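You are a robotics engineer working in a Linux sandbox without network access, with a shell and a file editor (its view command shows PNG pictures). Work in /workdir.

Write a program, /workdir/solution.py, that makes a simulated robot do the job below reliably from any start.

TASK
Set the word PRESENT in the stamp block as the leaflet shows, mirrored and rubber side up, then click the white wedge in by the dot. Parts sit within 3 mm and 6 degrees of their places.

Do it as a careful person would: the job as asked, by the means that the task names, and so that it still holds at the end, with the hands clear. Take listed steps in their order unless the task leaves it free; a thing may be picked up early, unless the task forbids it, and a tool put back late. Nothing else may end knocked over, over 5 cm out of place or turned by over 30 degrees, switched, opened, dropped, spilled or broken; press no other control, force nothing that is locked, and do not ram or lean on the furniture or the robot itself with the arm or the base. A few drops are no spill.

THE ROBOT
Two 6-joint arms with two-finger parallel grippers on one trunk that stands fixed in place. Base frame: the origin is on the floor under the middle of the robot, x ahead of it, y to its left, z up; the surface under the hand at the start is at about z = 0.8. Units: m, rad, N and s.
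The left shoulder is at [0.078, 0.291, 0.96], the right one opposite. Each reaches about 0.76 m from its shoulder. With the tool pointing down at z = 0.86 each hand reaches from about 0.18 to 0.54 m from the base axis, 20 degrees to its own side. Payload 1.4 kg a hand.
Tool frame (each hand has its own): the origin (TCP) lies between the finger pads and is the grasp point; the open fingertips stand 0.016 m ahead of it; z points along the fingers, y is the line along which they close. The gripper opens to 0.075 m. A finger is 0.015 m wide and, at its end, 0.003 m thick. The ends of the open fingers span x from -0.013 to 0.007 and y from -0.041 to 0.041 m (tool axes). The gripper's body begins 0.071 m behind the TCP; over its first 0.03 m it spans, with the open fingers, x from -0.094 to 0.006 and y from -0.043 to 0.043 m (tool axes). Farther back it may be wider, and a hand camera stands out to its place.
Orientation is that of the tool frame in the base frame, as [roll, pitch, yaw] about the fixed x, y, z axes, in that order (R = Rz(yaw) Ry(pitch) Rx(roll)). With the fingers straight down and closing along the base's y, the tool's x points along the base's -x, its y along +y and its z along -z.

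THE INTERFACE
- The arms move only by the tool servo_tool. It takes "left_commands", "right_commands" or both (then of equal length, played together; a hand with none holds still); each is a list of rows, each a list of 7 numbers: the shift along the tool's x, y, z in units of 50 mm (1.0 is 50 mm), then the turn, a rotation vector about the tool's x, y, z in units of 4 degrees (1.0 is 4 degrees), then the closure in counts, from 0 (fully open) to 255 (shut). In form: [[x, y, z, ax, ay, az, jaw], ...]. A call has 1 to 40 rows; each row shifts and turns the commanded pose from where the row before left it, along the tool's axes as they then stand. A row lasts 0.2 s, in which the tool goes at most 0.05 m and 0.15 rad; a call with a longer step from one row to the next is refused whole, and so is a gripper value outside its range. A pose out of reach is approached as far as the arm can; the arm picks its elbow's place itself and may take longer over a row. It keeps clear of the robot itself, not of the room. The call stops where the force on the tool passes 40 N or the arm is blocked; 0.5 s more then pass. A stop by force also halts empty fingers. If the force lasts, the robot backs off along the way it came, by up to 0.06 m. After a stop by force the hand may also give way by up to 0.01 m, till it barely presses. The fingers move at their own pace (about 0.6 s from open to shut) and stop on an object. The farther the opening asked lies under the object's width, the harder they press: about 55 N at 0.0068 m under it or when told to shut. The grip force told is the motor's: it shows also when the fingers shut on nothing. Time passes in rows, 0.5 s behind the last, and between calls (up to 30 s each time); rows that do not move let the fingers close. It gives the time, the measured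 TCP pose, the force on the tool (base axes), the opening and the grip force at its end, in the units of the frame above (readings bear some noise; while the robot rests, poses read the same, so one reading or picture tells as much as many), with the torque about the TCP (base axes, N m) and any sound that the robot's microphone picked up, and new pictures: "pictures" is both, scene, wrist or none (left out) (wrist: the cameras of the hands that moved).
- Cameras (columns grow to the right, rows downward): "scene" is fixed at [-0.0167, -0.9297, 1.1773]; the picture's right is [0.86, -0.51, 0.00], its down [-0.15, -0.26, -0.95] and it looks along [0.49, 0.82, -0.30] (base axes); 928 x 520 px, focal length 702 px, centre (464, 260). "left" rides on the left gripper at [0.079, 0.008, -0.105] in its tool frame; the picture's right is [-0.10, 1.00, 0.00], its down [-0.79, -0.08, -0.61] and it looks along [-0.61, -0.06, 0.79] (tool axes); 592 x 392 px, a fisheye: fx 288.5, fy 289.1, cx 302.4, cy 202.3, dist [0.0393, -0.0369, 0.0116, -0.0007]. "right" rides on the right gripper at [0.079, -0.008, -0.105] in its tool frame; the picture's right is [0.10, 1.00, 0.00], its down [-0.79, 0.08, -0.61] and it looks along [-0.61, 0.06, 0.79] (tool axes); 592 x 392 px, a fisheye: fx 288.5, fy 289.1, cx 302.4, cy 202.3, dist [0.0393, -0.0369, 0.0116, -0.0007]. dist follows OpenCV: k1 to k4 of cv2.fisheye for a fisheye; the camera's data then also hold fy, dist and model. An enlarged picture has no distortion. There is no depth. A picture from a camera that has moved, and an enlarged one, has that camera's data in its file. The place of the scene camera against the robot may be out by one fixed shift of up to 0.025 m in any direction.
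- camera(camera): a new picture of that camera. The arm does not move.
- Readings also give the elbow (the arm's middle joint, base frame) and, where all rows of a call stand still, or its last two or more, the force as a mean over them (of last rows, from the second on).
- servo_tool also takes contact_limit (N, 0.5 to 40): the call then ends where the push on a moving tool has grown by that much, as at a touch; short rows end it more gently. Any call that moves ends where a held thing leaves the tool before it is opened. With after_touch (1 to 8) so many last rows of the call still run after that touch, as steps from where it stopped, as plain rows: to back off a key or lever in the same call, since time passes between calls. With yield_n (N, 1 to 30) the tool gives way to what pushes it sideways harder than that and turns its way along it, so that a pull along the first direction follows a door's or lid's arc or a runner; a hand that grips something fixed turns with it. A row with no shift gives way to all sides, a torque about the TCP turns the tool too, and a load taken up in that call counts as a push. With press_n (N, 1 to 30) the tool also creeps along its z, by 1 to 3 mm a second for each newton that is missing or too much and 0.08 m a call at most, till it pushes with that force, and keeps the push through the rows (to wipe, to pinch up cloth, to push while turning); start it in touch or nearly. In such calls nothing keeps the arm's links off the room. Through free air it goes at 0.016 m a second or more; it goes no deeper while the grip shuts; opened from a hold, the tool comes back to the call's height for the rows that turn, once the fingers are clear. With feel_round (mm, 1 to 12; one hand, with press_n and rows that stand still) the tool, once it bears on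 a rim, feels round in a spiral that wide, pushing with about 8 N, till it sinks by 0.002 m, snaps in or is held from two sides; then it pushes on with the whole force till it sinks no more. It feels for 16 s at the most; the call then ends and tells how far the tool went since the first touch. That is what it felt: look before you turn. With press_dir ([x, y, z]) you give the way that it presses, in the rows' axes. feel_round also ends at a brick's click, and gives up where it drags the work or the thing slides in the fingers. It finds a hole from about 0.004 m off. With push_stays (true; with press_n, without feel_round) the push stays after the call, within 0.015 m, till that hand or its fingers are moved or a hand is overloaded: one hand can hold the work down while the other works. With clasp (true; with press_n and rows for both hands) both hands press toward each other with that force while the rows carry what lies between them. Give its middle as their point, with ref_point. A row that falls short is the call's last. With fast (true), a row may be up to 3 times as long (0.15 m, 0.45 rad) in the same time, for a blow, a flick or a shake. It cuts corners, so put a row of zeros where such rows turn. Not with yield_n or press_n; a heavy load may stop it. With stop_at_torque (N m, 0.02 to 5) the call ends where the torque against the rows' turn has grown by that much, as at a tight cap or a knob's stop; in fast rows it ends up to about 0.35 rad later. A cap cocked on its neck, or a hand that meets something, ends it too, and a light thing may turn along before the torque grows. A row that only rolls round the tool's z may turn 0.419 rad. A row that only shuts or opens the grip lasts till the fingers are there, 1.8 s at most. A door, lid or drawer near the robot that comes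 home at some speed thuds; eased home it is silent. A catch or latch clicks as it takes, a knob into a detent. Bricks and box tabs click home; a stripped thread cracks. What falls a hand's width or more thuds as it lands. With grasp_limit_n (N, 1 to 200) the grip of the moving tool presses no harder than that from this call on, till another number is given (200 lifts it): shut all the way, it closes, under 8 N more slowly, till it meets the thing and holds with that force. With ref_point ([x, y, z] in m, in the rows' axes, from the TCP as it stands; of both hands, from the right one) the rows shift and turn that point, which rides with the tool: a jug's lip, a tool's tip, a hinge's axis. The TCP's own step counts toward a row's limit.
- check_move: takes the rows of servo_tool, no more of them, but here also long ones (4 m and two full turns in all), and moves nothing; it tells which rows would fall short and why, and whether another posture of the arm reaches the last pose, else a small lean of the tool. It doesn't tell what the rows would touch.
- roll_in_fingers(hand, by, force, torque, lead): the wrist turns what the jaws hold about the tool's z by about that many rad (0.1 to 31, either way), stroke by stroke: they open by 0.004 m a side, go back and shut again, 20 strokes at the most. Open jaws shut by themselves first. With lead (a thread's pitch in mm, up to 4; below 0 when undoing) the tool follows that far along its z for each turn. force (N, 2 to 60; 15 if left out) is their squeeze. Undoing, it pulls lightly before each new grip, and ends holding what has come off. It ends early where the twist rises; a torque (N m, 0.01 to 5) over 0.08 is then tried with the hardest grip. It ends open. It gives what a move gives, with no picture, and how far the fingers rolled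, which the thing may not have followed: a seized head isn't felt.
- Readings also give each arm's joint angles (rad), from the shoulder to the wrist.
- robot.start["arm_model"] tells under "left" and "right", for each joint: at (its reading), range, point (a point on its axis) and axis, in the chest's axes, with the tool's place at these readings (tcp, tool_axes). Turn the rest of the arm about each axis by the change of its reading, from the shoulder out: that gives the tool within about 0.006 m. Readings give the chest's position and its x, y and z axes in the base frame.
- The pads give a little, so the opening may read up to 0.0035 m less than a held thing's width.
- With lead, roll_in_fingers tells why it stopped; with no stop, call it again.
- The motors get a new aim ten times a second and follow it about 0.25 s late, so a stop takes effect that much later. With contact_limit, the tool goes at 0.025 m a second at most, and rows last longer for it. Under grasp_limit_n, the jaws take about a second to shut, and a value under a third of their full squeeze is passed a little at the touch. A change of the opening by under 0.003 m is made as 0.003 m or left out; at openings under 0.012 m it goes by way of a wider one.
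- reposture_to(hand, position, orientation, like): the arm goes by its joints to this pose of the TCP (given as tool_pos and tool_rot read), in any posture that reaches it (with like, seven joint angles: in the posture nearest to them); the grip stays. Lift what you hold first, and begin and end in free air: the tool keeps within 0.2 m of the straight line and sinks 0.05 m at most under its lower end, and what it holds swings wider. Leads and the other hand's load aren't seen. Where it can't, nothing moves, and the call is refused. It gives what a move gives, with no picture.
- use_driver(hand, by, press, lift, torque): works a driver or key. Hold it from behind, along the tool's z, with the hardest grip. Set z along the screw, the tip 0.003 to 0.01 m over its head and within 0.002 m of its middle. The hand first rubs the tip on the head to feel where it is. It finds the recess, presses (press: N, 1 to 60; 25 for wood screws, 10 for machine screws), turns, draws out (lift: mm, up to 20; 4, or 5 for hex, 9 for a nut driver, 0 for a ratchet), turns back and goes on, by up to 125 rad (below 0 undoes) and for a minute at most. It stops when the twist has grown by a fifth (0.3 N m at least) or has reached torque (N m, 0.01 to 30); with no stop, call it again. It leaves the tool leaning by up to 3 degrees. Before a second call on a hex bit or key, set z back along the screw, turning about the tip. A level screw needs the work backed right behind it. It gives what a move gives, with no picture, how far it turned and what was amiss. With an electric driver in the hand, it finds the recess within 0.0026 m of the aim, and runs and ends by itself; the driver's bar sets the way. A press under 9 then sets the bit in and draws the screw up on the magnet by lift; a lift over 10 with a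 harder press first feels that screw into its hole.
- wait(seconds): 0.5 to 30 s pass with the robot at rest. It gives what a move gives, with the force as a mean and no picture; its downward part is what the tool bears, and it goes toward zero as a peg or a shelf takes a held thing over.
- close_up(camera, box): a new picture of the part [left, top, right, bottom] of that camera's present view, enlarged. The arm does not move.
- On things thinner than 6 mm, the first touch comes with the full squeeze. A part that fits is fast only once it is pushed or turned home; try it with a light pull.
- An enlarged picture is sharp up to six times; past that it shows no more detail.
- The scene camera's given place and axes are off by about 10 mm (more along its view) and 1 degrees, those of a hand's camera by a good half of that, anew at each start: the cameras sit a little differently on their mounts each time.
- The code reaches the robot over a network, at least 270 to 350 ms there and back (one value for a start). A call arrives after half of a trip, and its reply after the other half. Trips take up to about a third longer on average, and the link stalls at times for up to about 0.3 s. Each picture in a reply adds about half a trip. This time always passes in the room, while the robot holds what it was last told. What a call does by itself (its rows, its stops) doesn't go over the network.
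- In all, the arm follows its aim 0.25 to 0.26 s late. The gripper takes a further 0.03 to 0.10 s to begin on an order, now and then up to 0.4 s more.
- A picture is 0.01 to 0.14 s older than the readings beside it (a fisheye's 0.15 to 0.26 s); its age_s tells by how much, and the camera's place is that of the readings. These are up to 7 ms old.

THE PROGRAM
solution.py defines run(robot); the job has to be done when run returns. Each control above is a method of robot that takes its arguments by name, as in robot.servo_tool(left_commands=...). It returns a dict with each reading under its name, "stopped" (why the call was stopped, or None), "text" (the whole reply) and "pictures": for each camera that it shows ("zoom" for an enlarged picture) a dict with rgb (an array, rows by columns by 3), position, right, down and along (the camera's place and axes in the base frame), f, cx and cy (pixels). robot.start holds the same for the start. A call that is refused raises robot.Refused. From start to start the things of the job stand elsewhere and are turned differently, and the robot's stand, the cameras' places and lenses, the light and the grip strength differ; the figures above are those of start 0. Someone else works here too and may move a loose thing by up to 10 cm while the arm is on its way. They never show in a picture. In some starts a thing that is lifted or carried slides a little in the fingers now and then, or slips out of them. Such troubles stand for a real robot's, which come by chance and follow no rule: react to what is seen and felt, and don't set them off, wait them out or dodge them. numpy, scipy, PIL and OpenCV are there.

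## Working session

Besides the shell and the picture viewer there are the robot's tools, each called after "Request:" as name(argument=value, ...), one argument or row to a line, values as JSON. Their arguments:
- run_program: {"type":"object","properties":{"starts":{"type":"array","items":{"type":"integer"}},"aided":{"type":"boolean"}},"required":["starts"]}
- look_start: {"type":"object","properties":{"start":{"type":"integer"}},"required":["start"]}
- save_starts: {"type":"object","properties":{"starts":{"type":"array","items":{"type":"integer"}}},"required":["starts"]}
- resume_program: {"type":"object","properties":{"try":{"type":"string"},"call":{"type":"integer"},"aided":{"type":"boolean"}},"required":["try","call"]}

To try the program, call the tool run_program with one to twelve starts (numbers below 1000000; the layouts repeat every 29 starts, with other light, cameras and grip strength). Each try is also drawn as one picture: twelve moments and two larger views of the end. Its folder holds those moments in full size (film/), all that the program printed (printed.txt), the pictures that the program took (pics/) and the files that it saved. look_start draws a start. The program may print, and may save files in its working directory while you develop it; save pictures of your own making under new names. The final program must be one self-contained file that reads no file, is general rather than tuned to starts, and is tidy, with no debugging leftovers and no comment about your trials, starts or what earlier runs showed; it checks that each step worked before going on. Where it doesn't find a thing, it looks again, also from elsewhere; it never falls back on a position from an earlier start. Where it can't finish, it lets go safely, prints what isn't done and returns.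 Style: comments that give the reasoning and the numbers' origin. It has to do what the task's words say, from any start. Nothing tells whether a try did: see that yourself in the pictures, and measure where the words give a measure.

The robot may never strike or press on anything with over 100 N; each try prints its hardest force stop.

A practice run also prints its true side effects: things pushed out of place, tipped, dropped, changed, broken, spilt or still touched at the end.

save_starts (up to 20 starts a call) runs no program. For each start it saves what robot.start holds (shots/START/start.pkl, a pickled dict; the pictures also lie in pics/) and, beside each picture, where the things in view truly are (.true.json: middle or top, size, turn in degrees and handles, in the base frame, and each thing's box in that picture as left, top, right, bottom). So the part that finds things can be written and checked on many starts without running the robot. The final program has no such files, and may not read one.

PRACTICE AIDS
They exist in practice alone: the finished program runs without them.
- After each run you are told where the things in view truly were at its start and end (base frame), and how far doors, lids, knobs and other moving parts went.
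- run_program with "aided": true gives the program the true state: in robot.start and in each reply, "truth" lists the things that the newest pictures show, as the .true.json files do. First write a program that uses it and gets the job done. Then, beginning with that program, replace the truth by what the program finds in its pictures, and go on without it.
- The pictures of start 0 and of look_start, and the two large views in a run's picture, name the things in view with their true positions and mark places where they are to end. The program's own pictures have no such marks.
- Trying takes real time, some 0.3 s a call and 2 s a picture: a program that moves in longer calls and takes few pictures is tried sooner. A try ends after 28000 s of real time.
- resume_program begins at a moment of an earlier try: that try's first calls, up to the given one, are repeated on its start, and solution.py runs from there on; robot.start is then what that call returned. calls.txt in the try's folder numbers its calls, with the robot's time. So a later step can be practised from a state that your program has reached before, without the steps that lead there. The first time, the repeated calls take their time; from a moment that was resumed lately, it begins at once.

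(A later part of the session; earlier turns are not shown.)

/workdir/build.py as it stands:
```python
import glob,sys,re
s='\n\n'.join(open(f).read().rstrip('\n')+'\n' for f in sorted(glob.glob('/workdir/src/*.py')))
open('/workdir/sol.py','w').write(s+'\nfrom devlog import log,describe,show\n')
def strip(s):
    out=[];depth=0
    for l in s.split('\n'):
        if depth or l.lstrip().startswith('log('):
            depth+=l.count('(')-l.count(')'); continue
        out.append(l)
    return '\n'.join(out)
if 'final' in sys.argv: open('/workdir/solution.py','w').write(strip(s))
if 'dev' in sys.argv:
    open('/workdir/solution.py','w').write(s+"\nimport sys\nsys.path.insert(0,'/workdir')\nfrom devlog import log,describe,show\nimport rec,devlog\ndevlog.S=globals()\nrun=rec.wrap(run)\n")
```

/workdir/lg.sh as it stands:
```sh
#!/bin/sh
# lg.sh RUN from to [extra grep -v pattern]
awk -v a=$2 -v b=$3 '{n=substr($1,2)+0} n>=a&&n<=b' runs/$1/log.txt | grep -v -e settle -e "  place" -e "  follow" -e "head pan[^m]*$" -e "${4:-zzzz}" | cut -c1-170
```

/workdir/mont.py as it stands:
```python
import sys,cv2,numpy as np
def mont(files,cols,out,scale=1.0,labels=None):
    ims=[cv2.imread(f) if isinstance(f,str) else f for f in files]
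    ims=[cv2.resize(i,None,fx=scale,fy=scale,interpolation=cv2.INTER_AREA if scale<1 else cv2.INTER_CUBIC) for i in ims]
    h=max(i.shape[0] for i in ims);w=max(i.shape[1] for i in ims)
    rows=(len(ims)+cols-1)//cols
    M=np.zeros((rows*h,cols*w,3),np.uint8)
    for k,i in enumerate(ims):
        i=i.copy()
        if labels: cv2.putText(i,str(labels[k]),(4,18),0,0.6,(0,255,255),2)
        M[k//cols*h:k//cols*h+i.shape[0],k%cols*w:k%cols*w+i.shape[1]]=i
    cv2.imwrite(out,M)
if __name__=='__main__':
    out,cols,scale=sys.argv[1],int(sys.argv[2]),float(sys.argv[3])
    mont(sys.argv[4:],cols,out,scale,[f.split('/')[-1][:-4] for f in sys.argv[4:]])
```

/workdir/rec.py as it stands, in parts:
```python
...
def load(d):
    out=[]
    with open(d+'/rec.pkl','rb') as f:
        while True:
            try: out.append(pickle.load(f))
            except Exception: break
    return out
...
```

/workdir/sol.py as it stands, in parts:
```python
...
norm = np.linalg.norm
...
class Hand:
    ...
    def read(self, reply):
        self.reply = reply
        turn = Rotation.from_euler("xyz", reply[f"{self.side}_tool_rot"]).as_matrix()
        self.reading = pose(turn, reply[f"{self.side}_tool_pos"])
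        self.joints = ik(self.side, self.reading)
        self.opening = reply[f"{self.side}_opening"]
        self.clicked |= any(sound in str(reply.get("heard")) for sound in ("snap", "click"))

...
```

```bash
cd /workdir; ./lg.sh 015_start40 0 560 "adopt\|check \|load \|beside\|grip " | cut -c1-150 | head -150
```

```text
[11 15] leaflet [-0.062 -0.47 ] 1.3097474570134706
[23 47] inspect T right 0.91 rival 0.79 (-49.6 -156.8 -12.1) yaw -112 tilt 0 ERR [ 0.4  0.2 -0.1] dyaw 1 ttilt 0 
[23 47] plan T 2.26 right [-1.  0.  0.] tilt -5 [ 0.012  0.028 30.   ]
[36 64] destination 2.25 False (-110.0 -50.0 -12.0) yaw 30 tilt 0 tilt -5
[45 80] inspect T right 0.91 rival 0.76 (-109.0 -50.4 -11.8) yaw 30 tilt 0 ERR [-1.   0.6  0.2] dyaw 0 ttilt 0 
[45 80] plan T 0.26 left [ 0. -1.  0.] tilt -20 [-0.044  0.075 30.   ]
[57 104] destination -0.86 True (0.0 52.6 5.0) yaw -90 tilt 0 tilt -20
[67 121] down [-0.  -0.3 -4.6] [0. 0. 0.] [-0.1 -0.3  0.1] [-0.3, -0.6, 2.0]
[68 124] slid 0.004 lag 2.1 z -7.6 [3.2, -2.8, -1.2]
[69 125] slid 0.007 lag 4.7 z -6.9 [3.3, -3.8, -1.8]
[73 128] seat T 0.93 expected 0.93 True (-0.8 60.0 3.1) yaw -90 tilt 0 ERR [ 0.2 -0.   1.1] dyaw -1 ttilt 0 
[77 140] inspect N right 0.77 rival 0.60 (8.8 -212.0 -12.2) yaw -154 tilt 0 ERR [ 0.8  0.  -0.2] dyaw -1 ttilt 0 
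[77 140] plan N 2.48 right [1. 0. 0.] tilt 0 [ 0.025  0.012 30.   ]
[88 159] destination 2.47 False (-110.0 -50.0 -12.0) yaw 60 tilt 0 tilt -0
[96 176]   gone E [-0.068 -0.09  -0.012]
[97 176] inspect N right 0.90 rival 0.72 (-109.0 -49.8 -12.1) yaw -120 tilt 0 ERR [ 0.  -0.8 -0.1] dyaw 180 ttilt 0 
[97 176] plan N 0.48 left [ 0. -1.  0.] tilt -25 [ 0.037 -0.022 30.   ]
[111 201] destination -0.40 True (0.0 33.1 5.0) yaw -90 tilt 0 tilt -24
[121 212] down [ 0.2  0.6 -5.1] [0. 0. 0.] [ 0.  -0.2  0.1] [0.3, -0.3, 0.9]
[122 215] slid 0.004 lag 2.7 z -7.2 [2.6, -2.4, -0.5]
[123 217] slid 0.007 lag 4.3 z -6.5 [5.0, -4.0, -2.4]
[127 220] seat N 0.87 expected 0.87 True (-0.8 39.4 3.0) yaw -90 tilt 0 ERR [-0.8  0.4  1. ] dyaw -180 ttilt 0 
[131 231] inspect E right 0.88 rival 0.75 (-54.1 -184.1 -12.1) yaw 47 tilt 0 ERR [ 0.9  0.9 -0.1] dyaw -0 ttilt 0 
[131 231] plan E 1.47 right [0. 1. 0.] tilt -10 [ 0.02  -0.019 30.   ]
[142 245] destination 0.77 True (0.0 14.6 5.0) yaw -90 tilt 0 tilt -10
[152 260] down [-0.1 -2.6 -5.1] [0. 0. 0.] [ 0.1  0.1 -0.2] [5.0, 1.6, -1.6]
[153 263] slid 0.004 lag 3.7 z -6.8 [-5.0, -3.2, -0.1]
[157 266] seat E 0.79 expected 0.75 True (-0.4 23.7 4.3) yaw -89 tilt 9 ERR [-0.4  1.7  2.3] dyaw 1 ttilt 0 
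[160 275] inspect S right 0.90 rival 0.86 (-126.2 -206.9 -12.1) yaw 38 tilt 0 ERR [-0.2 -0.9 -0.1] dyaw 0 ttilt 0 
[163 279] inspect S right 0.87 rival 0.83 (-126.2 -206.9 -12.1) yaw 38 tilt 0 ERR [-0.2 -0.9 -0.1] dyaw 0 ttilt 0 
[166 288] inspect S right 0.88 rival 0.84 (-126.2 -206.9 -12.1) yaw 38 tilt 0 ERR [-0.2 -0.9 -0.1] dyaw 0 ttilt 0 
[166 288] plan S 0.47 right [0. 1. 0.] tilt -15 [-0.033  0.041 30.   ]
[177 304] destination -0.57 True (0.0 -0.9 5.0) yaw -90 tilt 0 tilt -15
[185 318] down [-0.   0.2  0.7] [0. 0. 0.] [0.5 0.  0.1] [3.3, 1.9, 0.4]
[189 322] down [-0.   0.6 -4.9] [ 0.  -0.1  0. ] [ 0.  -0.2 -0.2] [0.9, 0.2, 0.4]
[190 326] slid 0.004 lag 4.1 z -8.4 [-4.4, -3.0, -0.4]
[194 329] seat S 0.88 expected 0.88 True (0.3 4.4 3.0) yaw -89 tilt 0 ERR [ 0.3 -0.6  1. ] dyaw -1 ttilt 0 
[198 340] inspect E left 0.87 rival 0.75 (14.7 154.7 -12.1) yaw -150 tilt 0 ERR [ 0.7 -0.3 -0.1] dyaw 1 ttilt 0 
[198 340] plan E 2.21 left [ 0. -1.  0.] tilt 15 [ 0.011 -0.019 30.   ]
[210 357] destination 2.21 False (-110.0 -70.0 -12.0) yaw 120 tilt 0 tilt 15
[219 371] inspect E left 0.89 rival 0.78 (-112.1 -68.3 -12.2) yaw 120 tilt 0 ERR [ 0.9 -1.3 -0.2] dyaw -0 ttilt 0 
[219 371] plan E 0.21 right [0. 1. 0.] tilt -25 [-0.001 -0.    30.   ]
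[231 393] destination -0.84 True (0.0 -16.4 5.0) yaw -90 tilt 0 tilt -25
[241 410] down [-0.  -1.1 -9.3] [0. 0. 0.] [-2.7  0.3 -0.2] [-0.1, 1.8, 1.2]
[242 413] slid 0.004 lag 2.7 z -10.5 [0.8, -1.4, 1.4]
[243 414] slid 0.007 lag 4.6 z -9.4 [-4.3, -3.4, -0.6]
[247 418] seat E 0.87 expected 0.87 True (0.5 -10.3 3.0) yaw -90 tilt 0 ERR [ 0.5 -1.3  1. ] dyaw -0 ttilt 0 
[250 423] inspect R right 0.90 rival 0.62 (-122.5 72.1 -12.1) yaw -177 tilt 0 ERR [ 0.5 -0.9 -0.1] dyaw 0 ttilt 0 
[250 423] plan R 0.69 right [ 0. -1.  0.] tilt 20 [ 0.001 -0.021 30.   ]
[261 438] destination -0.27 True (0.0 -33.9 5.0) yaw -90 tilt 0 tilt 20
[269 451] down [1.2 1.1 0.2] [0. 0. 0.] [ 0.4 -0.2 -0.3] [2.4, 0.1, 1.0]
[273 455] down [ 0.   0.1 -4.9] [-0.4 -0.4  0. ] [ 0.  -0.2  0.2] [3.2, 1.8, 1.4]
[274 458] slid 0.004 lag 1.6 z -6.8 [0.5, 0.1, 0.3]
[275 459] slid 0.007 lag 3.9 z -7.5 [-4.4, -3.9, -0.5]
[279 462] seat R 0.91 expected 0.91 True (-0.2 -27.1 3.2) yaw -90 tilt 0 ERR [-1.2 -0.1  1.2] dyaw 0 ttilt 0 
[283 473] inspect P left 0.88 rival 0.67 (-34.6 135.2 -12.1) yaw -97 tilt 0 ERR [ 0.4  0.2 -0.1] dyaw 0 ttilt 0 
[283 473] plan P 2.15 left [-1.  0.  0.] tilt 0 [-0.005 -0.039 30.   ]
[294 485] destination 2.14 False (-110.0 60.0 -12.0) yaw 150 tilt 0 tilt -0
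[303 501] inspect P left 0.74 rival 0.56 (-112.2 59.7 -13.3) yaw 150 tilt 3 ERR [-0.2 -2.3 -1.3] dyaw -0 ttilt 0 
[303 501] plan P 0.30 right [0. 1. 0.] tilt -17 [ 0.585  1.007 30.   ]
[317 526] destination -1.00 True (0.0 -51.9 5.0) yaw -90 tilt 0 tilt -15
[327 544] down [ 0.8  0.1 -6.6] [0. 0. 0.] [-0.1 -0.2  0.2] [2.8, 1.8, -0.3]
[328 547] slid 0.004 lag 1.7 z -5.8 [-4.8, -3.6, 0.0]
[329 548] slid 0.007 lag 4.8 z -6.4 [-4.8, -3.4, 0.6]
[333 552] seat P 0.40 expected 0.24 False (0.2 -28.3 3.0) yaw -89 tilt 0 ERR [ 0.2 28.7 -0. ] dyaw 1 ttilt 56 
[336 556] seat T 0.94 expected 0.94 True (-0.1 59.1 3.0) yaw -90 tilt 0 ERR [-0.1 -0.9  1. ] dyaw 0 ttilt 0 
[337 556] seat N 0.94 expected 0.94 True (0.0 39.5 3.0) yaw -90 tilt 0 ERR [ 0.  -1.5  1. ] dyaw -180 ttilt 0 
[338 556] seat E 0.89 expected 0.85 True (-0.1 19.4 3.0) yaw -90 tilt 8 ERR [-0.1 -2.6  1. ] dyaw -0 ttilt 0 
[339 556] seat S 0.92 expected 0.92 True (0.4 5.2 3.0) yaw -90 tilt 0 ERR [ 0.4 -1.8  1. ] dyaw -0 ttilt 0 
[340 556] seat E 0.83 expected 0.83 True (0.4 -10.5 2.9) yaw -90 tilt 0 ERR [ 0.4 -1.5  0.9] dyaw -0 ttilt 0 
[341 556] seat R 0.84 expected 0.84 True (0.4 -27.9 3.0) yaw -90 tilt 0 ERR [ 0.4 -1.9  1. ] dyaw -0 ttilt 0 
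[344 566] inspect P right 0.85 rival 0.85 (-0.2 -57.8 3.2) yaw -92 tilt 62 ERR [-0.2 -0.8  0.2] dyaw -2 ttilt 56 
[347 573] inspect P right 0.79 rival 0.67 (-0.2 -57.0 2.8) yaw -89 tilt 57 ERR [-0.2 -0.  -0.2] dyaw 1 ttilt 56 
[350 578] inspect P right 0.80 rival 0.58 (-0.3 -57.1 2.9) yaw -90 tilt 57 ERR [-0.3 -0.1 -0.1] dyaw 0 ttilt 56 
[350 578] plan P 2.55 right [0. 1. 0.] tilt -27 [ 0.001  0.    30.   ]
[373 615] seat T 0.89 expected 0.89 True (-0.2 59.4 3.0) yaw -90 tilt 0 ERR [-0.2 -0.6  1. ] dyaw 0 ttilt 0 
[374 615] seat N 0.86 expected 0.86 True (0.1 39.7 2.9) yaw -90 tilt 0 ERR [ 0.1 -0.3  0.9] dyaw -180 ttilt 0 
[375 615] seat E 0.79 expected 0.71 True (0.3 20.9 3.0) yaw -90 tilt 0 ERR [ 0.3 -1.1  1. ] dyaw 0 ttilt 0 
[376 615] seat S 0.79 expected 0.79 True (0.7 5.5 3.1) yaw -90 tilt 0 ERR [ 0.7 -0.5  1.1] dyaw 0 ttilt 0 
[377 615] seat E 0.80 expected 0.80 True (0.8 -10.0 3.0) yaw -90 tilt 0 ERR [ 0.8 -1.   1. ] dyaw 0 ttilt 0 
[378 615] seat R 0.81 expected 0.81 True (0.9 -27.5 3.0) yaw -90 tilt 0 ERR [ 0.9 -0.5  1. ] dyaw 0 ttilt 0 
[381 629] inspect P right 0.79 rival 0.64 (-111.0 -189.0 -11.7) yaw -76 tilt 4 ERR [-0.   1.   0.3] dyaw -0 ttilt 0 
[381 629] plan P 2.18 right [ 0. -1.  0.] tilt -11 [-0.262 -0.064 30.   ]
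[392 643] destination 2.14 False (-110.0 -130.0 -12.0) yaw 90 tilt 0 tilt -10
[401 662] inspect P right 0.90 rival 0.72 (-111.3 -127.3 -12.1) yaw 90 tilt 0 ERR [ 0.7 -0.3 -0.1] dyaw 0 ttilt 0 
[401 662] plan P 0.14 right [0. 1. 0.] tilt -15 [-0.012 -0.    30.   ]
[412 678] destination -0.50 True (0.0 -52.5 5.0) yaw -90 tilt 0 tilt -15
[422 694] down [-0.   1.2 -7.8] [0. 0. 0.] [ 0.2 -0.1  0.1] [-2.1, -1.1, 0.7]
[423 697] slid 0.004 lag 2.9 z -8.0 [-4.9, -2.5, 0.4]
[424 699] slid 0.007 lag 5.1 z -8.2 [-3.6, -2.5, 0.0]
[428 702] seat P 0.80 expected 0.80 True (0.1 -44.7 3.0) yaw -90 tilt 0 ERR [-0.9  0.3  1. ] dyaw 0 ttilt 0 
[430 707]   paper [('0.44', array([ 84., -20.])), ('0.43', array([109., -58.])), ('0.40', array([ 114., -129.])), ('0.40', array([  98., -178.]))]
[438 721]   paper [('0.41', array([-143.,  -75.])), ('0.41', array([-143., -214.])), ('0.40', array([-143.,  -93.])), ('0.40', array([-143.,  -15.]))]
[446 740]   paper [('0.42', array([105., -58.])), ('0.41', array([93., 50.])), ('0.41', array([93., 50.])), ('0.41', array([ 87., -27.]))]
[454 753]   paper [('0.41', array([-156.,   11.])), ('0.41', array([-156.,   11.])), ('0.39', array([-142.,  -14.])), ('0.38', array([-144.,  -44.]))]
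[461 764]   paper [('0.41', array([ 94., 187.])), ('0.41', array([ 94., 187.])), ('0.38', array([ 86., 116.])), ('0.38', array([-143.,  125.]))]
[467 787]   paper [('0.41', array([118., 247.])), ('0.40', array([ 86., 234.])), ('0.40', array([102., 195.])), ('0.39', array([ 98., 192.]))]
[476 808]   paper [('0.47', array([ 108., -203.])), ('0.43', array([  78., -272.])), ('0.42', array([  89., -174.])), ('0.41', array([  27., -238.]))]
[481 820] inspect wedge right 0.76 rival 0.55 (108.2 -202.1 -25.7) yaw 88 tilt 90 ERR [0.2 0.9 0.3] dyaw 117 ttilt 90 
[481 820] plan wedge 6.67 right [0.001 0.842 0.539] tilt 25 [ 0.  0. 30.]
[492 839] destination 3.18 False (-110.0 -70.0 -17.0) yaw -13 tilt 90 tilt 25
[501 856] inspect wedge right 0.83 rival 0.49 (-109.4 -72.9 -17.4) yaw 103 tilt 90 ERR [-0.4 -0.9 -0.4] dyaw -48 ttilt 90 
[501 856] plan wedge 1.01 right [0. 1. 0.] tilt 55 [ 0.009  0.015 30.   ]
[512 874] destination -0.71 True (0.0 -67.4 3.3) yaw -90 tilt 0 tilt -35
[518 888] closed [-0.3  2.2  3.3] [-4.2, -0.9, 0.3]
[523 890] down [-0.5  1.1 -5.1] [0. 0. 0.] [-0.  -0.  -0.1] [1.0, -0.5, 0.4]
[527 895] seat wedge 0.68 expected 0.68 True (-0.3 -61.6 2.3) yaw -90 tilt 0 ERR [-0.3 -0.6  0.3] dyaw -180 ttilt 0 
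[530 899] seat T 0.80 expected 0.69 True (-0.3 58.3 3.3) yaw -90 tilt 4 ERR [-0.3 -1.7  1.3] dyaw 0 ttilt 0 
[531 899] seat N 0.78 expected 0.77 True (-0.4 39.3 2.9) yaw -90 tilt 3 ERR [-0.4 -1.7  0.9] dyaw -180 ttilt 0 
[532 899] seat E 0.79 expected 0.79 True (-0.3 21.4 3.0) yaw -90 tilt 0 ERR [-0.3 -0.6  1. ] dyaw 0 ttilt 0 
[533 899] seat S 0.79 expected 0.79 True (-1.6 5.6 3.0) yaw -90 tilt 0 ERR [-1.6 -1.4  1. ] dyaw 0 ttilt 0 
[534 899] seat E 0.88 expected 0.88 True (-1.6 -9.8 3.0) yaw -90 tilt 0 ERR [-1.6 -0.8  1. ] dyaw 0 ttilt 0 
[535 899] seat R 0.93 expected 0.92 True (-1.6 -27.0 3.4) yaw -90 tilt 4 ERR [-1.6 -1.   1.4] dyaw 0 ttilt 0 
[536 899] seat P 0.94 expected 0.94 True (-1.3 -45.9 3.1) yaw -90 tilt 0 ERR [-1.3 -1.9  1.1] dyaw -0 ttilt 0 
[537 899] seat wedge 0.68 expected 0.68 True (-1.6 -62.1 2.6) yaw -90 tilt 0 ERR [-1.6 -1.1  0.6] dyaw -180 ttilt 0 
[537 899] press 0.13032394520260698 right 0.0 15.0
[542 916] landed [0.907 0.779 1.52 ] [8.0, 3.4, 1.1]
[543] ODD None {'heard': 'snap'}
[543 922] pressed 15 [0.699 0.308 0.461] [-1.5, -1.8, -0.7] snap
[547 927] seat T 0.77 expected 0.77 True (-0.1 60.2 2.6) yaw -92 tilt 3 ERR [-0.1  0.2  0.6] dyaw -2 ttilt 0 
[548 927] seat N 0.81 expected 0.81 True (-0.3 39.9 2.9) yaw -91 tilt 3 ERR [-0.3 -1.1  0.9] dyaw 179 ttilt 0 
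[549 927] seat E 0.82 expected 0.82 True (-0.2 21.9 2.8) yaw -90 tilt 0 ERR [-0.2 -0.1  0.8] dyaw 0 ttilt 0 
[550 927] seat S 0.78 expected 0.76 True (-0.0 6.2 2.9) yaw -90 tilt 0 ERR [-0.  -0.8  0.9] dyaw 0 ttilt 0 
[551 927] seat E 0.82 expected 0.82 True (-0.2 -9.4 3.1) yaw -89 tilt 0 ERR [-0.2 -0.4  1.1] dyaw 1 ttilt 0 
[552 927] seat R 0.82 expected 0.76 True (-0.1 -27.0 2.9) yaw -89 tilt 0 ERR [-0.1 -1.   0.9] dyaw 1 ttilt 0 
[553 927] seat P 0.82 expected 0.82 True (-0.2 -45.1 3.2) yaw -90 tilt 0 ERR [-0.2 -1.1  1.2] dyaw 0 ttilt 0 
[554 927] seat wedge 0.75 expected 0.75 True (-0.7 -61.9 1.4) yaw -90 tilt 0 ERR [-0.7 -0.9  1.4] dyaw -180 ttilt 0 
PRESENT is set, and the wedge has clicked in.
real 1804 s, cpu 177 s, 371 MB
```

```bash
cd /workdir; python3 - <<'E'
import re
exec(open('build.py').read().split("if 'final'")[0])
open('/tmp/final.py','w').write(strip(s))
E
python3 lint.py /tmp/final.py; wc /tmp/final.py; awk 'length>125{print FILENAME": "FNR": "length}' /tmp/final.py | wc -l; awk 'length>120' /tmp/final.py | wc -l; awk 'length>110' /tmp/final.py | wc -l; grep -n "log(\|show(\|describe(\|print(" /tmp/final.py
```

```text
unused globals {'run'}
unused attrs set()
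unknown attrs set()
long lines [(653, 139), (969, 132), (1698, 137)]
  2185  15063 118036 /tmp/final.py
8
19
67
441:        logs = np.log((rgb + 6) / (self.board_colour + 6))
665:    body, light = view.likeness(tones ** 2 - 4, part.colour)[BODY], np.log(tones.mean(-1))
855:    logs = np.log(rgb + 6)
893:    logs = np.log(view.tone ** 2 + 4)
2177:        print("PRESENT is set, and the wedge has clicked in.", *(f"The last look is unclear on the {name}." for name in doubtful))
2180:        print(f"Not done: {setback}. Not in place: {', '.join(missing + ['wedge'])}.")
2185:        print(f"The hand stays where it is: {setback}.")
```

```bash
cd /workdir; awk '{n=substr($1,2)+0} n>=50&&n<=66' runs/015_start43/log.txt | cut -c1-200; ls runs/015_start43/pics | head -5; cat gp.py
```

```text
[50 82] seat T 0.90 expected 0.90 True (0.4 58.4 3.1) yaw -91 tilt 0 ERR [0.4 0.4 1.1] dyaw 0 ttilt 0 
[51 88]   follow [  2. -11.   3.  -1.   2.   3.] [-1. -3.  0. -1. -1. -1.] True True
[52 96]   follow [  2.  12. -12.  14.   1.   6.] [ 0.  0.  0. -1.  1.  0.] True True
[53 96]   place right share 0.00 rough [0. 0. 0. 0. 0. 0.]
[54 96] inspect N right 0.72 rival 0.55 (56.4 -195.3 -9.4) yaw 78 tilt 3 ERR [-7.6  9.7  2.6] dyaw -0 ttilt 0 
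[55 100]   follow [ 1. -2.  0. -2.  5. -2.] [-0. -2.  2. -3.  1. -1.] True True
[56 100]   place right share 0.88 rough [ -8.3   5.9 -10.7  20.4   2.2   4.1]
[57 100] inspect N right 0.73 rival 0.57 (56.4 -195.3 -9.4) yaw 78 tilt 3 ERR [-7.6  9.7  2.6] dyaw -0 ttilt 0 
[57 100] plan N 2.27 right [0. 1. 0.] tilt 7 [ 3.541 20.723 30.   ]
[58 108]   follow [ -1.  -3.  13. -17.  -2.  -2.] [-0. -2.  2. -3.  0. -0.] True True
[59 108]   place right share 0.89  [ 0.3 -2.7 -1.6 13.2 -9.8  4.5]
[60 108] check N 0.43 8.1 (59.5 -201.6 -13.3) yaw 78 tilt 3 ERR [-4.5  3.4 -1.3] dyaw -0 ttilt 0 
[60 108] SETBACK the N is not as it was
[62 113]   follow [ 0.  1. -4. -7. -2. -1.] [-0. -1.  0. -1.  1. -0.] True True
[63 118]   follow [ 2. -4. 18. -7.  2. -0.] [-0. -1.  1.  0.  1. -0.] True True
[64 118]   place right share 0.91  [-0.8 -1.1 -0.5  1.8 -1.   1.5]
[65 118] inspect N right 0.92 rival 0.65 (63.2 -203.7 -11.8) yaw 78 tilt 0 ERR [-0.8  1.3  0.2] dyaw 0 ttilt 0 
[65 118] plan N 2.19 right [1. 0. 0.] tilt 25 [-0.001 -0.002 30.   ]
[66 127]   follow [ -3.   8. -13.  13.   2.   3.] [-0. -1. -2.  1.  1. -0.] True True
000_left.json
000_left.png
000_right.json
000_right.png
000_scene.json
# gp.py cols scale run:call ... -> m1.png
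import rec,sys,cv2,numpy as np
from mont import mont
ims=[];C={}
for a in sys.argv[3:]:
    d,k=a.split(':'); d=d if 'start' in d else sorted(__import__('glob').glob('runs/*_start'+d))[-1][5:]
    if d not in C: C={d:rec.load('runs/'+d)}
    p=list(rec.decode(C[d][int(k)][2])['pictures'].values())[0]; ims.append(np.ascontiguousarray(p['rgb'][:,:,::-1]))
mont(ims,int(sys.argv[1]),'m1.png',float(sys.argv[2]),sys.argv[3:])
```

```bash
cd /workdir; echo 37; ./lg.sh 015_start37 335 366 | cut -c1-150; echo 46; ./lg.sh 015_start46 262 300 | cut -c1-150; echo 54;  awk '{n=substr($1,2)+0} n>=52&&n<=70' runs/015_start54/log.txt | grep -v follow | cut -c1-150
```

```text
37
[335 549] beside [1.3 2.  8.9] [-0.7, -1.2, 4.1]
[336 550] closed [ 2.6 -0.5  8.5] [0.8, -2.6, 4.5]
[338 550] load wedge 0.66 [ 0.  -0.  -0.1] 0.0 (2.8 -60.9 19.0) yaw 89 tilt 1 ERR [-0.2  6.1  9. ] dyaw -180 ttilt 5 
[339 554] down [3.1 0.9 8. ] [0. 0. 0.] [ 1.2 -0.7 -0.1] [-0.2, -2.5, 7.4]
[341 559] down [1.7 1.8 7.9] [-1.1 -0.3  0. ] [ 1.4 -0.7 -0.1] [-0.8, -2.5, 6.8]
[343 564] down [0.9 0.9 7.9] [-1.7 -1.   0. ] [ 1.3 -0.8  0.1] [-1.3, -2.8, 7.1]
[346 566] load wedge 0.67 [ 0.1  0.1 -0.1] 0.0 (-3.7 -61.5 21.2) yaw 90 tilt 1 ERR [-0.7  6.5  9.2] dyaw -180 ttilt 6 
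[347 570] down [0.4 0.9 7.5] [-2.  -1.3  0. ] [ 1.2 -0.9 -0. ] [-1.0, -1.5, 8.1]
[349 575] down [0.4 0.2 7.8] [-2.2 -1.6  0. ] [ 1.1 -0.8  0.1] [-0.3, -2.7, 8.3]
[351 580] down [-0.3  0.1  7.5] [-2.3 -1.7  0. ] [ 1.8 -0.4 -0.4] [-0.3, -2.1, 7.2]
[354 582] load wedge 0.58 [ 0.  -0.  -0.1] 0.0 (-3.1 -62.4 22.4) yaw 90 tilt 0 ERR [-0.1  6.6  9.4] dyaw 180 ttilt 6 
[355 586] down [-0.3  0.7  8.1] [-2.2 -1.7  0. ] [ 1.3 -0.8  0.1] [-1.3, -1.5, 7.6]
[357 591] down [-0.2  0.2  8.3] [-2.1 -1.9  0. ] [ 1.7 -0.5 -0. ] [-0.6, -2.2, 6.3]
[359 596] down [-0.5  0.   8. ] [-2. -2.  0.] [ 1.1 -0.8  0.1] [-0.5, -2.7, 6.4]
[362 599] load wedge 0.54 [ 0. -0. -0.] 0.0 (-3.3 -62.3 21.8) yaw 90 tilt 0 ERR [-0.3  5.7  9.8] dyaw -180 ttilt 6 
[363 603] down [-0.6 -0.6  7.8] [-1.8 -2.   0. ] [ 1.2 -0.4 -0. ] [-1.6, -3.6, 5.7]
[364 605] SETBACK the wedge does not go into the slot
46
[263 453] seat P 0.92 expected 0.92 True (-0.4 -46.1 3.0) yaw -90 tilt 0 ERR [-0.4 -1.1  1. ] dyaw -0 ttilt 0 
[265 458]   paper [('0.46', array([  85., -166.])), ('0.43', array([  87., -160.])), ('0.42', array([102., -68.])), ('0.41', array([ 115., -249.]))]
[269 458]   adopt wedge 0.84 (83.5 -164.7 -21.6) yaw 179 tilt 125 ERR [-0.5  0.3 -0.6] dyaw 179 ttilt 125
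[272 473] inspect wedge right 0.69 rival 0.52 (83.4 -164.8 -21.9) yaw 180 tilt 124 ERR [-0.6  0.2 -0.9] dyaw 180 ttilt 125 
[272 473] plan wedge 5.16 right [0. 1. 0.] tilt 16 [ 0.002  0.147 30.   ]
[275 483] check wedge 0.82 1.3 (84.1 -165.3 -21.2) yaw 180 tilt 124 ERR [ 0.1 -0.3 -0.2] dyaw 180 ttilt 125 
[275 483] SETBACK a pose is out of reach
[280 490] inspect wedge right 0.64 rival 0.51 (84.2 -164.9 -21.6) yaw -1 tilt 124 ERR [ 0.2  0.1 -0.6] dyaw -1 ttilt 125 
[280 490] plan wedge 6.01 right [ 0. -1.  0.] tilt 41 [-0.001 -0.141 30.   ]
[283 496] check wedge 0.46 0.5 (84.5 -165.1 -21.3) yaw -1 tilt 124 ERR [ 0.5 -0.1 -0.3] dyaw -1 ttilt 125 
[283 496] SETBACK the wedge is not as it was
[288 503] inspect wedge right 0.79 rival 0.68 (84.0 -165.0 -21.6) yaw -0 tilt 124 ERR [-0.  -0.  -0.6] dyaw -0 ttilt 125 
[288 503] plan wedge 7.37 right [ 0. -1.  0.] tilt 16 [-10.5    -0.069  30.   ]
[291 509] check wedge 0.83 0.8 (84.0 -165.1 -20.9) yaw -1 tilt 125 ERR [ 0.  -0.1  0.1] dyaw -1 ttilt 125 
[295 514] check wedge 0.75 0.4 (84.3 -165.1 -21.1) yaw -0 tilt 125 ERR [ 0.3 -0.1 -0.1] dyaw -0 ttilt 125 
[297 518] grip wedge 20.9 of 22.0 59.8
[300 520] load wedge 0.76 [-0.6  0.1 -0.2] 45.0 (74.4 -166.0 4.8) yaw 0 tilt 127 ERR [ 0.4 -0.  -0.2] dyaw 0 ttilt 126 
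[300 520] destination 4.93 False (-110.0 -80.0 -15.3) yaw 120 tilt 100 tilt 42
54
[53 90]   place right share 0.93  [ 2.9 -0.1  1.2  1.5  3.9 -0.2]
[53 90]   adopt S 0.50 (-104.1 -217.3 -11.5) yaw -155 tilt 4 ERR [-1.1  0.7  0.5] dyaw 176 ttilt 0
[54 90] inspect N right 0.73 rival 0.65 (40.6 -254.9 -22.3) yaw -97 tilt 90 ERR [ 0.6 -3.9  0.7] dyaw 163 ttilt 90 
[56 95]   place right share 0.72  [ 0.5  0.4  0.3 -0.5  0.7 -0.1]
[57 95] inspect N right 0.72 rival 0.70 (40.6 -254.9 -22.3) yaw -97 tilt 90 ERR [ 0.6 -3.9  0.7] dyaw 163 ttilt 90 
[57 95] plan N 2.69 right [0. 1. 0.] tilt -15 [-0.038 -0.006 30.   ]
[59 105]   place right share 0.89  [0.7 0.  0.8 0.4 0.9 0.1]
[60 105] check N 0.77 3.5 (40.1 -251.7 -21.4) yaw -90 tilt 91 ERR [ 0.1 -0.7  1.6] dyaw 170 ttilt 90 
[63 109]   place right share 0.86  [-0.1 -0.1  0.1  0.2 -0.   0.6]
[64 109] check N 0.46 0.8 (39.4 -251.4 -21.7) yaw -87 tilt 91 ERR [-0.6 -0.4  1.3] dyaw 173 ttilt 90 
[64 109] SETBACK the N is not as it was
[68 116]   place right share 0.00 long [0. 0. 0. 0. 0. 0.]
[69 116] inspect N right 0.74 rival 0.64 (39.7 -252.4 -22.3) yaw -89 tilt 90 ERR [-0.3 -1.4  0.7] dyaw 171 ttilt 90 
```

```bash
cd /workdir; echo 49; ./lg.sh 015_start49 350 420 | cut -c1-150; echo 7; ./lg.sh 015_start7 88 120 | cut -c1-150; echo 38;  ./lg.sh 015_start38 120 140 | cut -c1-150
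```

```text
49
[350 611] inspect P left 0.77 rival 0.60 (-15.3 134.9 -12.0) yaw -127 tilt 0 ERR [ 0.7 -0.1 -0. ] dyaw 0 ttilt 0 
[350 611] plan P 0.65 left [0. 1. 0.] tilt 20 [ 0.044 -0.032 30.   ]
[353 618] check P 0.92 1.1 (-15.5 134.1 -11.6) yaw -127 tilt 1 ERR [ 0.5 -0.9  0.4] dyaw -0 ttilt 0 
[357 622] check P 0.87 0.4 (-15.3 134.4 -11.6) yaw -127 tilt 1 ERR [ 0.7 -0.6  0.4] dyaw -0 ttilt 0 
[358 625] grip P 20.9 of 22.0 51.1
[361 627] load P 0.81 [0.2 0.2 0. ] 2.0 (-15.8 135.2 17.1) yaw -127 tilt 1 ERR [ 0.2 -0.8  0.1] dyaw -0 ttilt 0 
[361 627] destination -0.26 True (0.0 -51.9 5.0) yaw -90 tilt 0 tilt 21
[364 632] load P 0.74 [-0. -0.  0.] -0.0 (-1.3 -48.9 36.5) yaw -90 tilt 0 ERR [ 0.7 -0.9  0.5] dyaw 0 ttilt 1 
[366 636] beside [-0.8  1.7  1.7] [3.1, -3.6, 0.4]
[368 636] load P 0.75 [-0.   0.1 -0. ] -0.0 (-1.5 -50.3 12.5) yaw -90 tilt 1 ERR [ 0.5 -2.3  0.5] dyaw 0 ttilt 1 
[369 639] down [-1.7  1.2 -0.3] [0. 0. 0.] [0.3 0.3 0.1] [5.9, -4.0, 4.1]
[373 642] load P 0.71 [-0.  -0.1 -0. ] -0.0 (0.0 -51.9 4.5) yaw -90 tilt 0 ERR [ 1.  -0.9  0.5] dyaw 0 ttilt 1 
[373 642] down [-0.   0.  -7.5] [ 0.6 -0.4  0. ] [0.1 0.2 0.1] [-6.2, 5.8, -0.5]
[374 645] slid 0.004 lag 3.8 z -7.7 [3.4, -3.8, -0.1]
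[378 648] seat P 0.79 expected 0.79 True (0.1 -44.9 3.0) yaw -90 tilt 0 ERR [ 1.1 -0.9  1. ] dyaw -0 ttilt 0 
[382 660] inspect wedge right 0.59 rival 0.42 (51.7 -104.5 -17.2) yaw 176 tilt 90 ERR [ 0.7  0.5 -0.2] dyaw -172 ttilt 90 
[382 660] plan wedge 1.12 right [ 0. -1.  0.] tilt 50 [ 0.001  0.005 30.   ]
[385 667] check wedge 0.57 1.3 (52.7 -105.2 -16.8) yaw -102 tilt 90 ERR [ 1.7 -0.2  0.2] dyaw -90 ttilt 90 
[389 672] check wedge 0.48 0.8 (52.3 -104.9 -16.4) yaw 127 tilt 90 ERR [1.3 0.1 0.6] dyaw 139 ttilt 90 
[389 672] SETBACK the wedge is not as it was
[394 680] inspect wedge right 0.84 rival 0.45 (51.8 -104.7 -17.1) yaw -8 tilt 90 ERR [ 0.8  0.3 -0.1] dyaw 4 ttilt 90 
[394 680] plan wedge 2.63 right [ 0. -1.  0.] tilt 50 [-0.002 -0.007 30.   ]
[397 687] check wedge 0.57 1.3 (52.9 -105.1 -16.8) yaw -46 tilt 90 ERR [ 1.9 -0.1  0.2] dyaw -34 ttilt 90 
[401 691] check wedge 0.45 0.5 (52.8 -105.3 -17.2) yaw -17 tilt 90 ERR [ 1.8 -0.3 -0.2] dyaw -4 ttilt 90 
[401 691] SETBACK the wedge is not as it was
[406 700] inspect wedge right 0.84 rival 0.46 (51.8 -104.7 -17.1) yaw 168 tilt 90 ERR [-0.2  0.3 -0.1] dyaw 180 ttilt 90 
[406 700] plan wedge 3.25 left [0. 1. 0.] tilt 50 [-0.    -0.001 30.   ]
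[410 714] check wedge 0.53 0.8 (52.1 -104.6 -16.5) yaw -158 tilt 90 ERR [0.1 0.4 0.5] dyaw -146 ttilt 90 
[413 718] check wedge hidden
[414 720] grip wedge 20.7 of 22.0 50.8
[417 722] load wedge 0.72 [-0.9  0.3  3. ] 102.0 (52.6 -104.5 5.2) yaw -15 tilt 84 ERR [ 2.6  0.5 -0.8] dyaw 36 ttilt 89 
[417 722] destination 2.34 False (-110.0 -80.0 -13.8) yaw -150 tilt 0 tilt -34
[420 731] load wedge 0.71 [-0.  -0.1  0.1] -0.0 (-111.8 -80.2 8.0) yaw -150 tilt 1 ERR [1.2 0.8 0. ] dyaw 0 ttilt 6 
7
[89 154] load N 0.58 [ 0. -0. -0.] 0.0 (-70.1 -131.0 8.4) yaw -164 tilt 90 ERR [-0.1 -1.   0.4] dyaw 118 ttilt 88 
[94 167]   adopt N 0.55 (-70.1 -130.7 -13.6) yaw -114 tilt 90 ERR [-1.1 -0.7  0.4] dyaw -27 ttilt 90
[95 167] inspect N right 0.71 rival 0.61 (-70.0 -130.3 -13.5) yaw 106 tilt 90 ERR [-1.  -0.3  0.5] dyaw -167 ttilt 90 
[95 167] plan N 0.57 right [ 0. -1.  0.] tilt 55 [-0.28  20.998 30.   ]
[98 174] check N 0.56 1.1 (-69.9 -130.7 -12.8) yaw -165 tilt 90 ERR [-0.9 -0.7  1.2] dyaw -78 ttilt 90 
[98 174] SETBACK the hand no longer fits where it was to go
[103 182] inspect N right 0.72 rival 0.57 (-70.0 -130.5 -13.7) yaw 92 tilt 90 ERR [-1.  -0.5  0.3] dyaw 179 ttilt 90 
[103 182] plan N 1.99 right [ 0. -1.  0.] tilt 55 [-0.018 21.    30.   ]
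[106 188] check N 0.57 1.1 (-69.9 -131.2 -13.1) yaw 141 tilt 90 ERR [-0.9 -1.2  0.9] dyaw -132 ttilt 90 
[106 188] SETBACK the hand no longer fits where it was to go
[111 196] inspect N right 0.69 rival 0.56 (-70.0 -130.6 -13.6) yaw 91 tilt 90 ERR [-1.  -0.6  0.4] dyaw 178 ttilt 90 
[111 196] plan N 2.44 right [0. 1. 0.] tilt -10 [ 0.003 -0.    30.   ]
[114 207] check N 0.83 1.4 (-69.3 -131.3 -14.4) yaw 107 tilt 91 ERR [-0.3 -1.3 -0.4] dyaw -166 ttilt 90 
[117 212]   adopt E 0.78 (-99.7 -48.4 -12.1) yaw -51 tilt 0 ERR [-0.7 -0.4 -0.1] dyaw -0 ttilt 0
[118 212] check N 0.84 0.3 (-69.2 -131.3 -14.2) yaw 93 tilt 91 ERR [-0.2 -1.3 -0.2] dyaw 180 ttilt 90 
[119 215] grip N 20.8 of 22.0 53.2
38
[120 216] slid 0.004 lag 5.3 z -5.8 [5.2, -2.5, 0.1]
[124 220] seat N 0.87 expected 0.87 True (0.3 38.4 3.0) yaw -89 tilt 0 ERR [0.3 0.4 1. ] dyaw 180 ttilt 0 
[127 227] inspect E left 0.90 rival 0.77 (-75.8 -60.9 -12.0) yaw 7 tilt 0 ERR [ 0.2  0.1 -0. ] dyaw 0 ttilt 0 
[127 227] plan E 0.15 left [0. 1. 0.] tilt 15 [ 0.007 -0.061 30.   ]
[130 231] check E 0.17 7.5 (-81.6 -61.1 -16.7) yaw 7 tilt 0 ERR [-5.6 -0.1 -4.7] dyaw -0 ttilt 0 
[130 231] SETBACK the E is not as it was
[135 239] inspect E left 0.88 rival 0.74 (-76.6 -59.9 -11.9) yaw 7 tilt 0 ERR [-0.6  1.1  0.1] dyaw -0 ttilt 0 
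[135 239] plan E 1.65 left [0. 1. 0.] tilt 15 [-0.005  0.041 30.   ]
[138 243] check E 0.93 0.6 (-76.5 -60.4 -12.0) yaw 7 tilt 1 ERR [-0.5  0.6  0. ] dyaw -0 ttilt 0 
```

```bash
cd /workdir; awk '{n=substr($1,2)+0} n>=318&&n<=339' runs/015_start37/log.txt | cut -c1-170; awk '{n=substr($1,2)+0} n>=364&&n<=380' runs/015_start37/log.txt | grep -v follow | cut -c1-170; ls runs/015_start37/dbg | awk -F. '$1>=318 && $1<=370' | tr '\n' ' '; cat mont.py
```

```text
[318 519] inspect wedge right 0.65 rival 0.44 (-112.3 -198.5 -17.2) yaw 26 tilt 90 ERR [ 0.7  0.5 -0.2] dyaw -33 ttilt 90 
[318 519] plan wedge 0.99 right [ 0. -1.  0.] tilt 50 [-0.037  0.021 30.   ]
[319 526]   follow [ -4. -12.  -8.  13.  -1.  -3.] [-1.  5. -6. -3.  2.  1.] True True
[320 526]   place right share 0.89  [ 0.  -1.3 -0.   3.4 -2.8 -0.2]
[321 526] check wedge 0.76 1.6 (-112.5 -197.4 -16.3) yaw 48 tilt 90 ERR [0.5 1.6 0.7] dyaw -11 ttilt 90 
[322 529]   follow [ 1.  4.  2. -0. -1.  1.] [-0.  6. -5. -5.  2.  1.] True True
[323 530]   follow [-2.  3. -1.  7.  2. -5.] [-1.  6. -5. -5.  2.  1.] True True
[324 530]   place right share 0.82 roughSLID [ 4.4 -1.7 -7.3  5.   0.9  1.1]
[325 530] check wedge 0.50 1.1 (-112.6 -196.5 -16.3) yaw 69 tilt 90 ERR [0.4 2.5 0.7] dyaw 10 ttilt 90 
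[325 530]   settle [ 1.9  6.9 -2.3]
[326 533]   follow [-2. -6. -3.  9.  4. -6.] [-0.  5. -5. -6.  2.  2.] True True
[326 533]   settle [ 0.3 -0.1  1.9]
[327 534] grip wedge 20.7 of 22.0 53.1
[328 536]   follow [-1. -5. -4.  2.  0. -5.] [-0.  6. -4. -8.  1.  2.] True True
[329 536]   place right share 0.78  [-4.   0.7  4.6 -0.7  0.8  0.4]
[330 536] load wedge 0.57 [ 1.7  0.3 -1.3] 111.0 (-113.6 -204.8 16.0) yaw -108 tilt 84 ERR [-3.6 -5.8  1. ] dyaw 107 ttilt 90 
[330 536] destination -0.38 True (0.0 -67.4 3.3) yaw 90 tilt 0 tilt -33
[331 544]   follow [-1.  3.  7.  2. -1.  2.] [ 0.  7. -4. -8.  1.  3.] True True
[332 544]   place right share 0.73  [ 1.1  0.4 -0.3  4.4  2.5  4.9]
[333 544] load wedge 0.68 [ 0.1  0.  -0.1] 0.0 (-3.0 -70.2 29.5) yaw 90 tilt 1 ERR [-0.   4.8  8.5] dyaw -180 ttilt 6 
[334 547]   follow [ 1.  4. -5. -9.  0.  3.] [ 0.  7. -5. -8.  1.  3.] True True
[335 549]   follow [ 1. -6. -3. -2.  6.  2.] [ 0.  6. -4. -7.  1.  3.] True True
[335 549] beside [1.3 2.  8.9] [-0.7, -1.2, 4.1]
[336 550]   follow [-10.  -7.  -4.   4.   9.   0.] [-0.  7. -3. -7.  0.  2.] False True
[336 550] closed [ 2.6 -0.5  8.5] [0.8, -2.6, 4.5]
[337 550]   place right share 0.80 long [-0.  -0.2 -0.   2.4  1.4 -1.8]
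[338 550] load wedge 0.66 [ 0.  -0.  -0.1] 0.0 (2.8 -60.9 19.0) yaw 89 tilt 1 ERR [-0.2  6.1  9. ] dyaw -180 ttilt 5 
[339 554]   follow [ -6. -24. -14.  22.  18.  -2.] [-0.  7. -3. -7.  0.  2.] False True
[339 554] down [3.1 0.9 8. ] [0. 0. 0.] [ 1.2 -0.7 -0.1] [-0.2, -2.5, 7.4]
[364 605] SETBACK the wedge does not go into the slot
[366 607]   place right share 0.77 long [ 0.2  0.4 -0.3  1.9  1.4  1.6]
[367 607] load wedge 0.58 [ 0.   0.  -0.1] 0.0 (-2.7 -62.7 45.1) yaw 90 tilt 0 ERR [-0.7  6.3  9.1] dyaw 180 ttilt 7 
[369 612]   place right share 0.97  [ 3.1 -1.   1.5  1.1  5.4 -2. ]
[370 612] load wedge 0.57 [ 0.   0.  -0.1] 0.0 (-111.1 -203.8 6.4) yaw 74 tilt 1 ERR [0.9 1.2 9.4] dyaw 179 ttilt 7 
[371 615]   settle [0.2 0.8 9. ]
[372 617]   settle [0.7 1.3 8.5]
[377 625]   place right share 0.75  [2.5 1.  0.6 2.7 2.8 5.8]
[378 625] seat T 0.70 expected 0.69 True (-0.2 57.7 3.3) yaw -90 tilt 7 ERR [-0.2 -2.3  1.3] dyaw -0 ttilt 0 
[379 625] seat N 0.74 expected 0.74 True (-0.2 40.0 3.0) yaw -90 tilt 0 ERR [-0.2  0.   1. ] dyaw 0 ttilt 0 
[380 625] seat E 0.77 expected 0.77 True (0.0 21.7 3.0) yaw -90 tilt 0 ERR [-1.  -0.3  1. ] dyaw -0 ttilt 0 
0318.jpg 0321.jpg 0325.jpg 0330.jpg 0333.jpg 0338.jpg 0346.jpg 0354.jpg 0362.jpg 0367.jpg 0370.jpg import sys,cv2,numpy as np
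def mont(files,cols,out,scale=1.0,labels=None):
    ims=[cv2.imread(f) if isinstance(f,str) else f for f in files]
    ims=[cv2.resize(i,None,fx=scale,fy=scale,interpolation=cv2.INTER_AREA if scale<1 else cv2.INTER_CUBIC) for i in ims]
    h=max(i.shape[0] for i in ims);w=max(i.shape[1] for i in ims)
    rows=(len(ims)+cols-1)//cols
    M=np.zeros((rows*h,cols*w,3),np.uint8)
    for k,i in enumerate(ims):
        i=i.copy()
        if labels: cv2.putText(i,str(labels[k]),(4,18),0,0.6,(0,255,255),2)
        M[k//cols*h:k//cols*h+i.shape[0],k%cols*w:k%cols*w+i.shape[1]]=i
    cv2.imwrite(out,M)
if __name__=='__main__':
    out,cols,scale=sys.argv[1],int(sys.argv[2]),float(sys.argv[3])
    mont(sys.argv[4:],cols,out,scale,[f.split('/')[-1][:-4] for f in sys.argv[4:]])
```

```bash
cd /workdir; d=runs/015_start37/dbg; python3 mont.py m1.png 4 1.3 $d/0318.jpg $d/0321.jpg $d/0325.jpg $d/0330.jpg $d/0333.jpg $d/0338.jpg $d/0346.jpg $d/0370.jpg
```

```text
(no output)
```

View /workdir/m1.png

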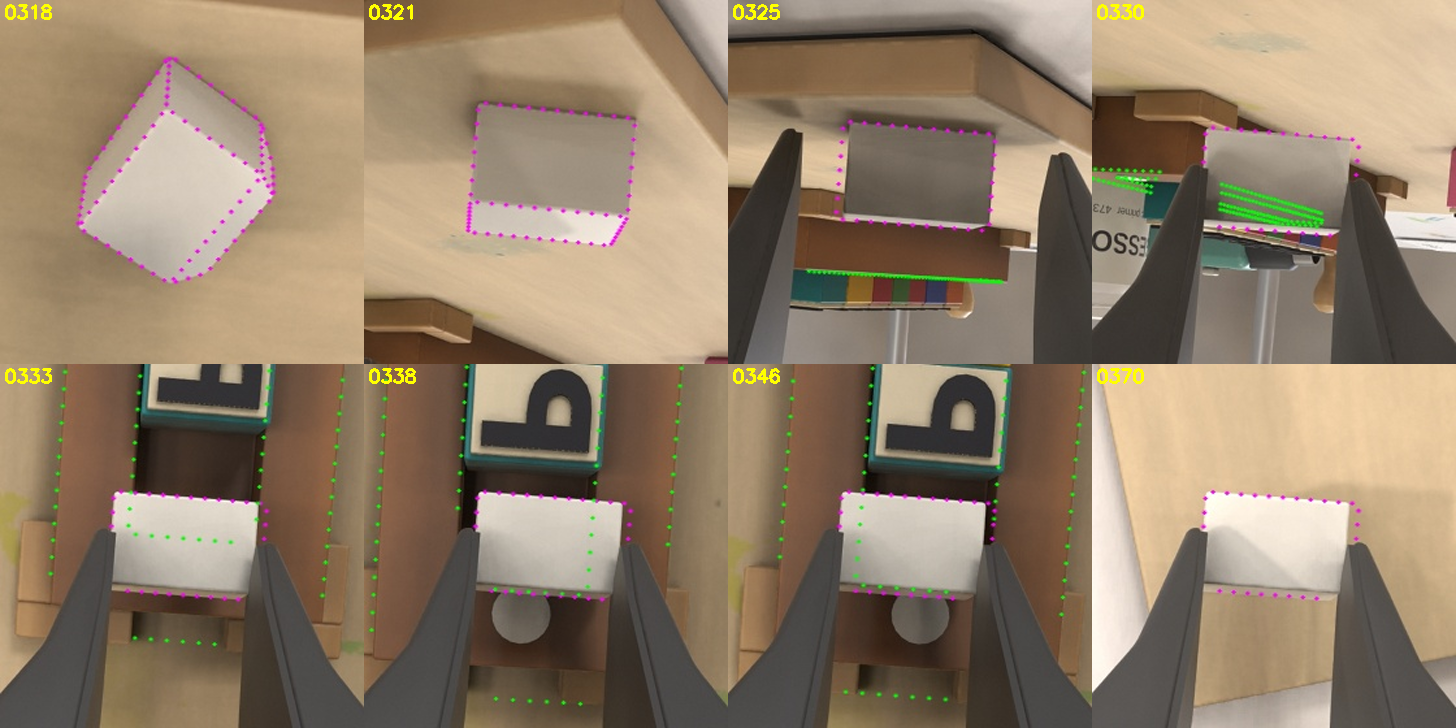

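```bash
cd /workdir; cat > x2.py <<'E'
import rec,sys,glob,numpy as np,pickle
np.set_printoptions(precision=3,suppress=True)
def stream(d):
    with open(d+'/rec.pkl','rb') as f:
        while True:
            try: x=pickle.load(f)
            except Exception: return
            if x[0]!='note': yield x
for pre in sys.argv[1:]:
  for d in sorted(glob.glob('runs/%s_*'%pre)):
    last={}; out=[]
    for n,(name,kw,r) in enumerate(stream(d)):
        if 'truth' not in r or not r.get('pictures'): continue
        for t in r['truth']:
            k=t['name']; c=np.array(t['centre'])
            if k.startswith('red'): continue
            if k in last and np.linalg.norm(c-last[k][0])>.012:
                if 'letter' not in k and 'wedge' not in k or n<30: out.append('%d-%d %s %.0f'%(last[k][1],n,k,np.linalg.norm(c-last[k][0])*1e3))
            last[k]=(c,n)
    print(d,out)
E
python3 x2.py 010 011 012 014 015 | cut -c1-200
```

```text
runs/010_start0 []
runs/010_start1 []
runs/010_start12 ['26-29 orange letter stamp 28']
runs/010_start18 []
runs/010_start2 []
runs/010_start20 []
runs/010_start21 []
runs/010_start5 []
runs/011_start0 []
runs/011_start1 []
runs/011_start12 []
runs/011_start14 []
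runs/011_start18 []
runs/011_start2 []
runs/011_start20 []
runs/011_start21 []
runs/011_start25 []
runs/011_start3 []
runs/011_start7 []
runs/011_start8 []
runs/012_start10 []
runs/012_start13 []
runs/012_start15 []
runs/012_start16 []
runs/012_start19 []
runs/012_start22 ['17-19 orange letter stamp 63']
runs/012_start23 ['22-24 orange letter stamp 60']
runs/012_start24 ['150-153 stamp block 14']
runs/012_start26 []
runs/012_start27 []
runs/012_start28 ['0-6 orange letter stamp 29']
runs/012_start6 ['423-433 stamp block 20', '423-433 type board 19']
runs/014_start0 []
runs/014_start1 ['19-21 orange letter stamp 58']
runs/014_start12 []
runs/014_start18 []
runs/014_start2 []
runs/014_start21 ['0-6 blue letter stamp 53']
runs/014_start23 []
runs/014_start24 []
runs/014_start26 ['17-20 orange letter stamp 61']
runs/014_start3 []
runs/014_start6 []
runs/014_start7 []
runs/015_start1 []
runs/015_start12 []
runs/015_start33 ['19-21 orange letter stamp 72']
runs/015_start34 []
runs/015_start37 []
runs/015_start38 []
runs/015_start40 []
runs/015_start43 []
runs/015_start46 []
runs/015_start49 []
runs/015_start54 []
runs/015_start7 []
```

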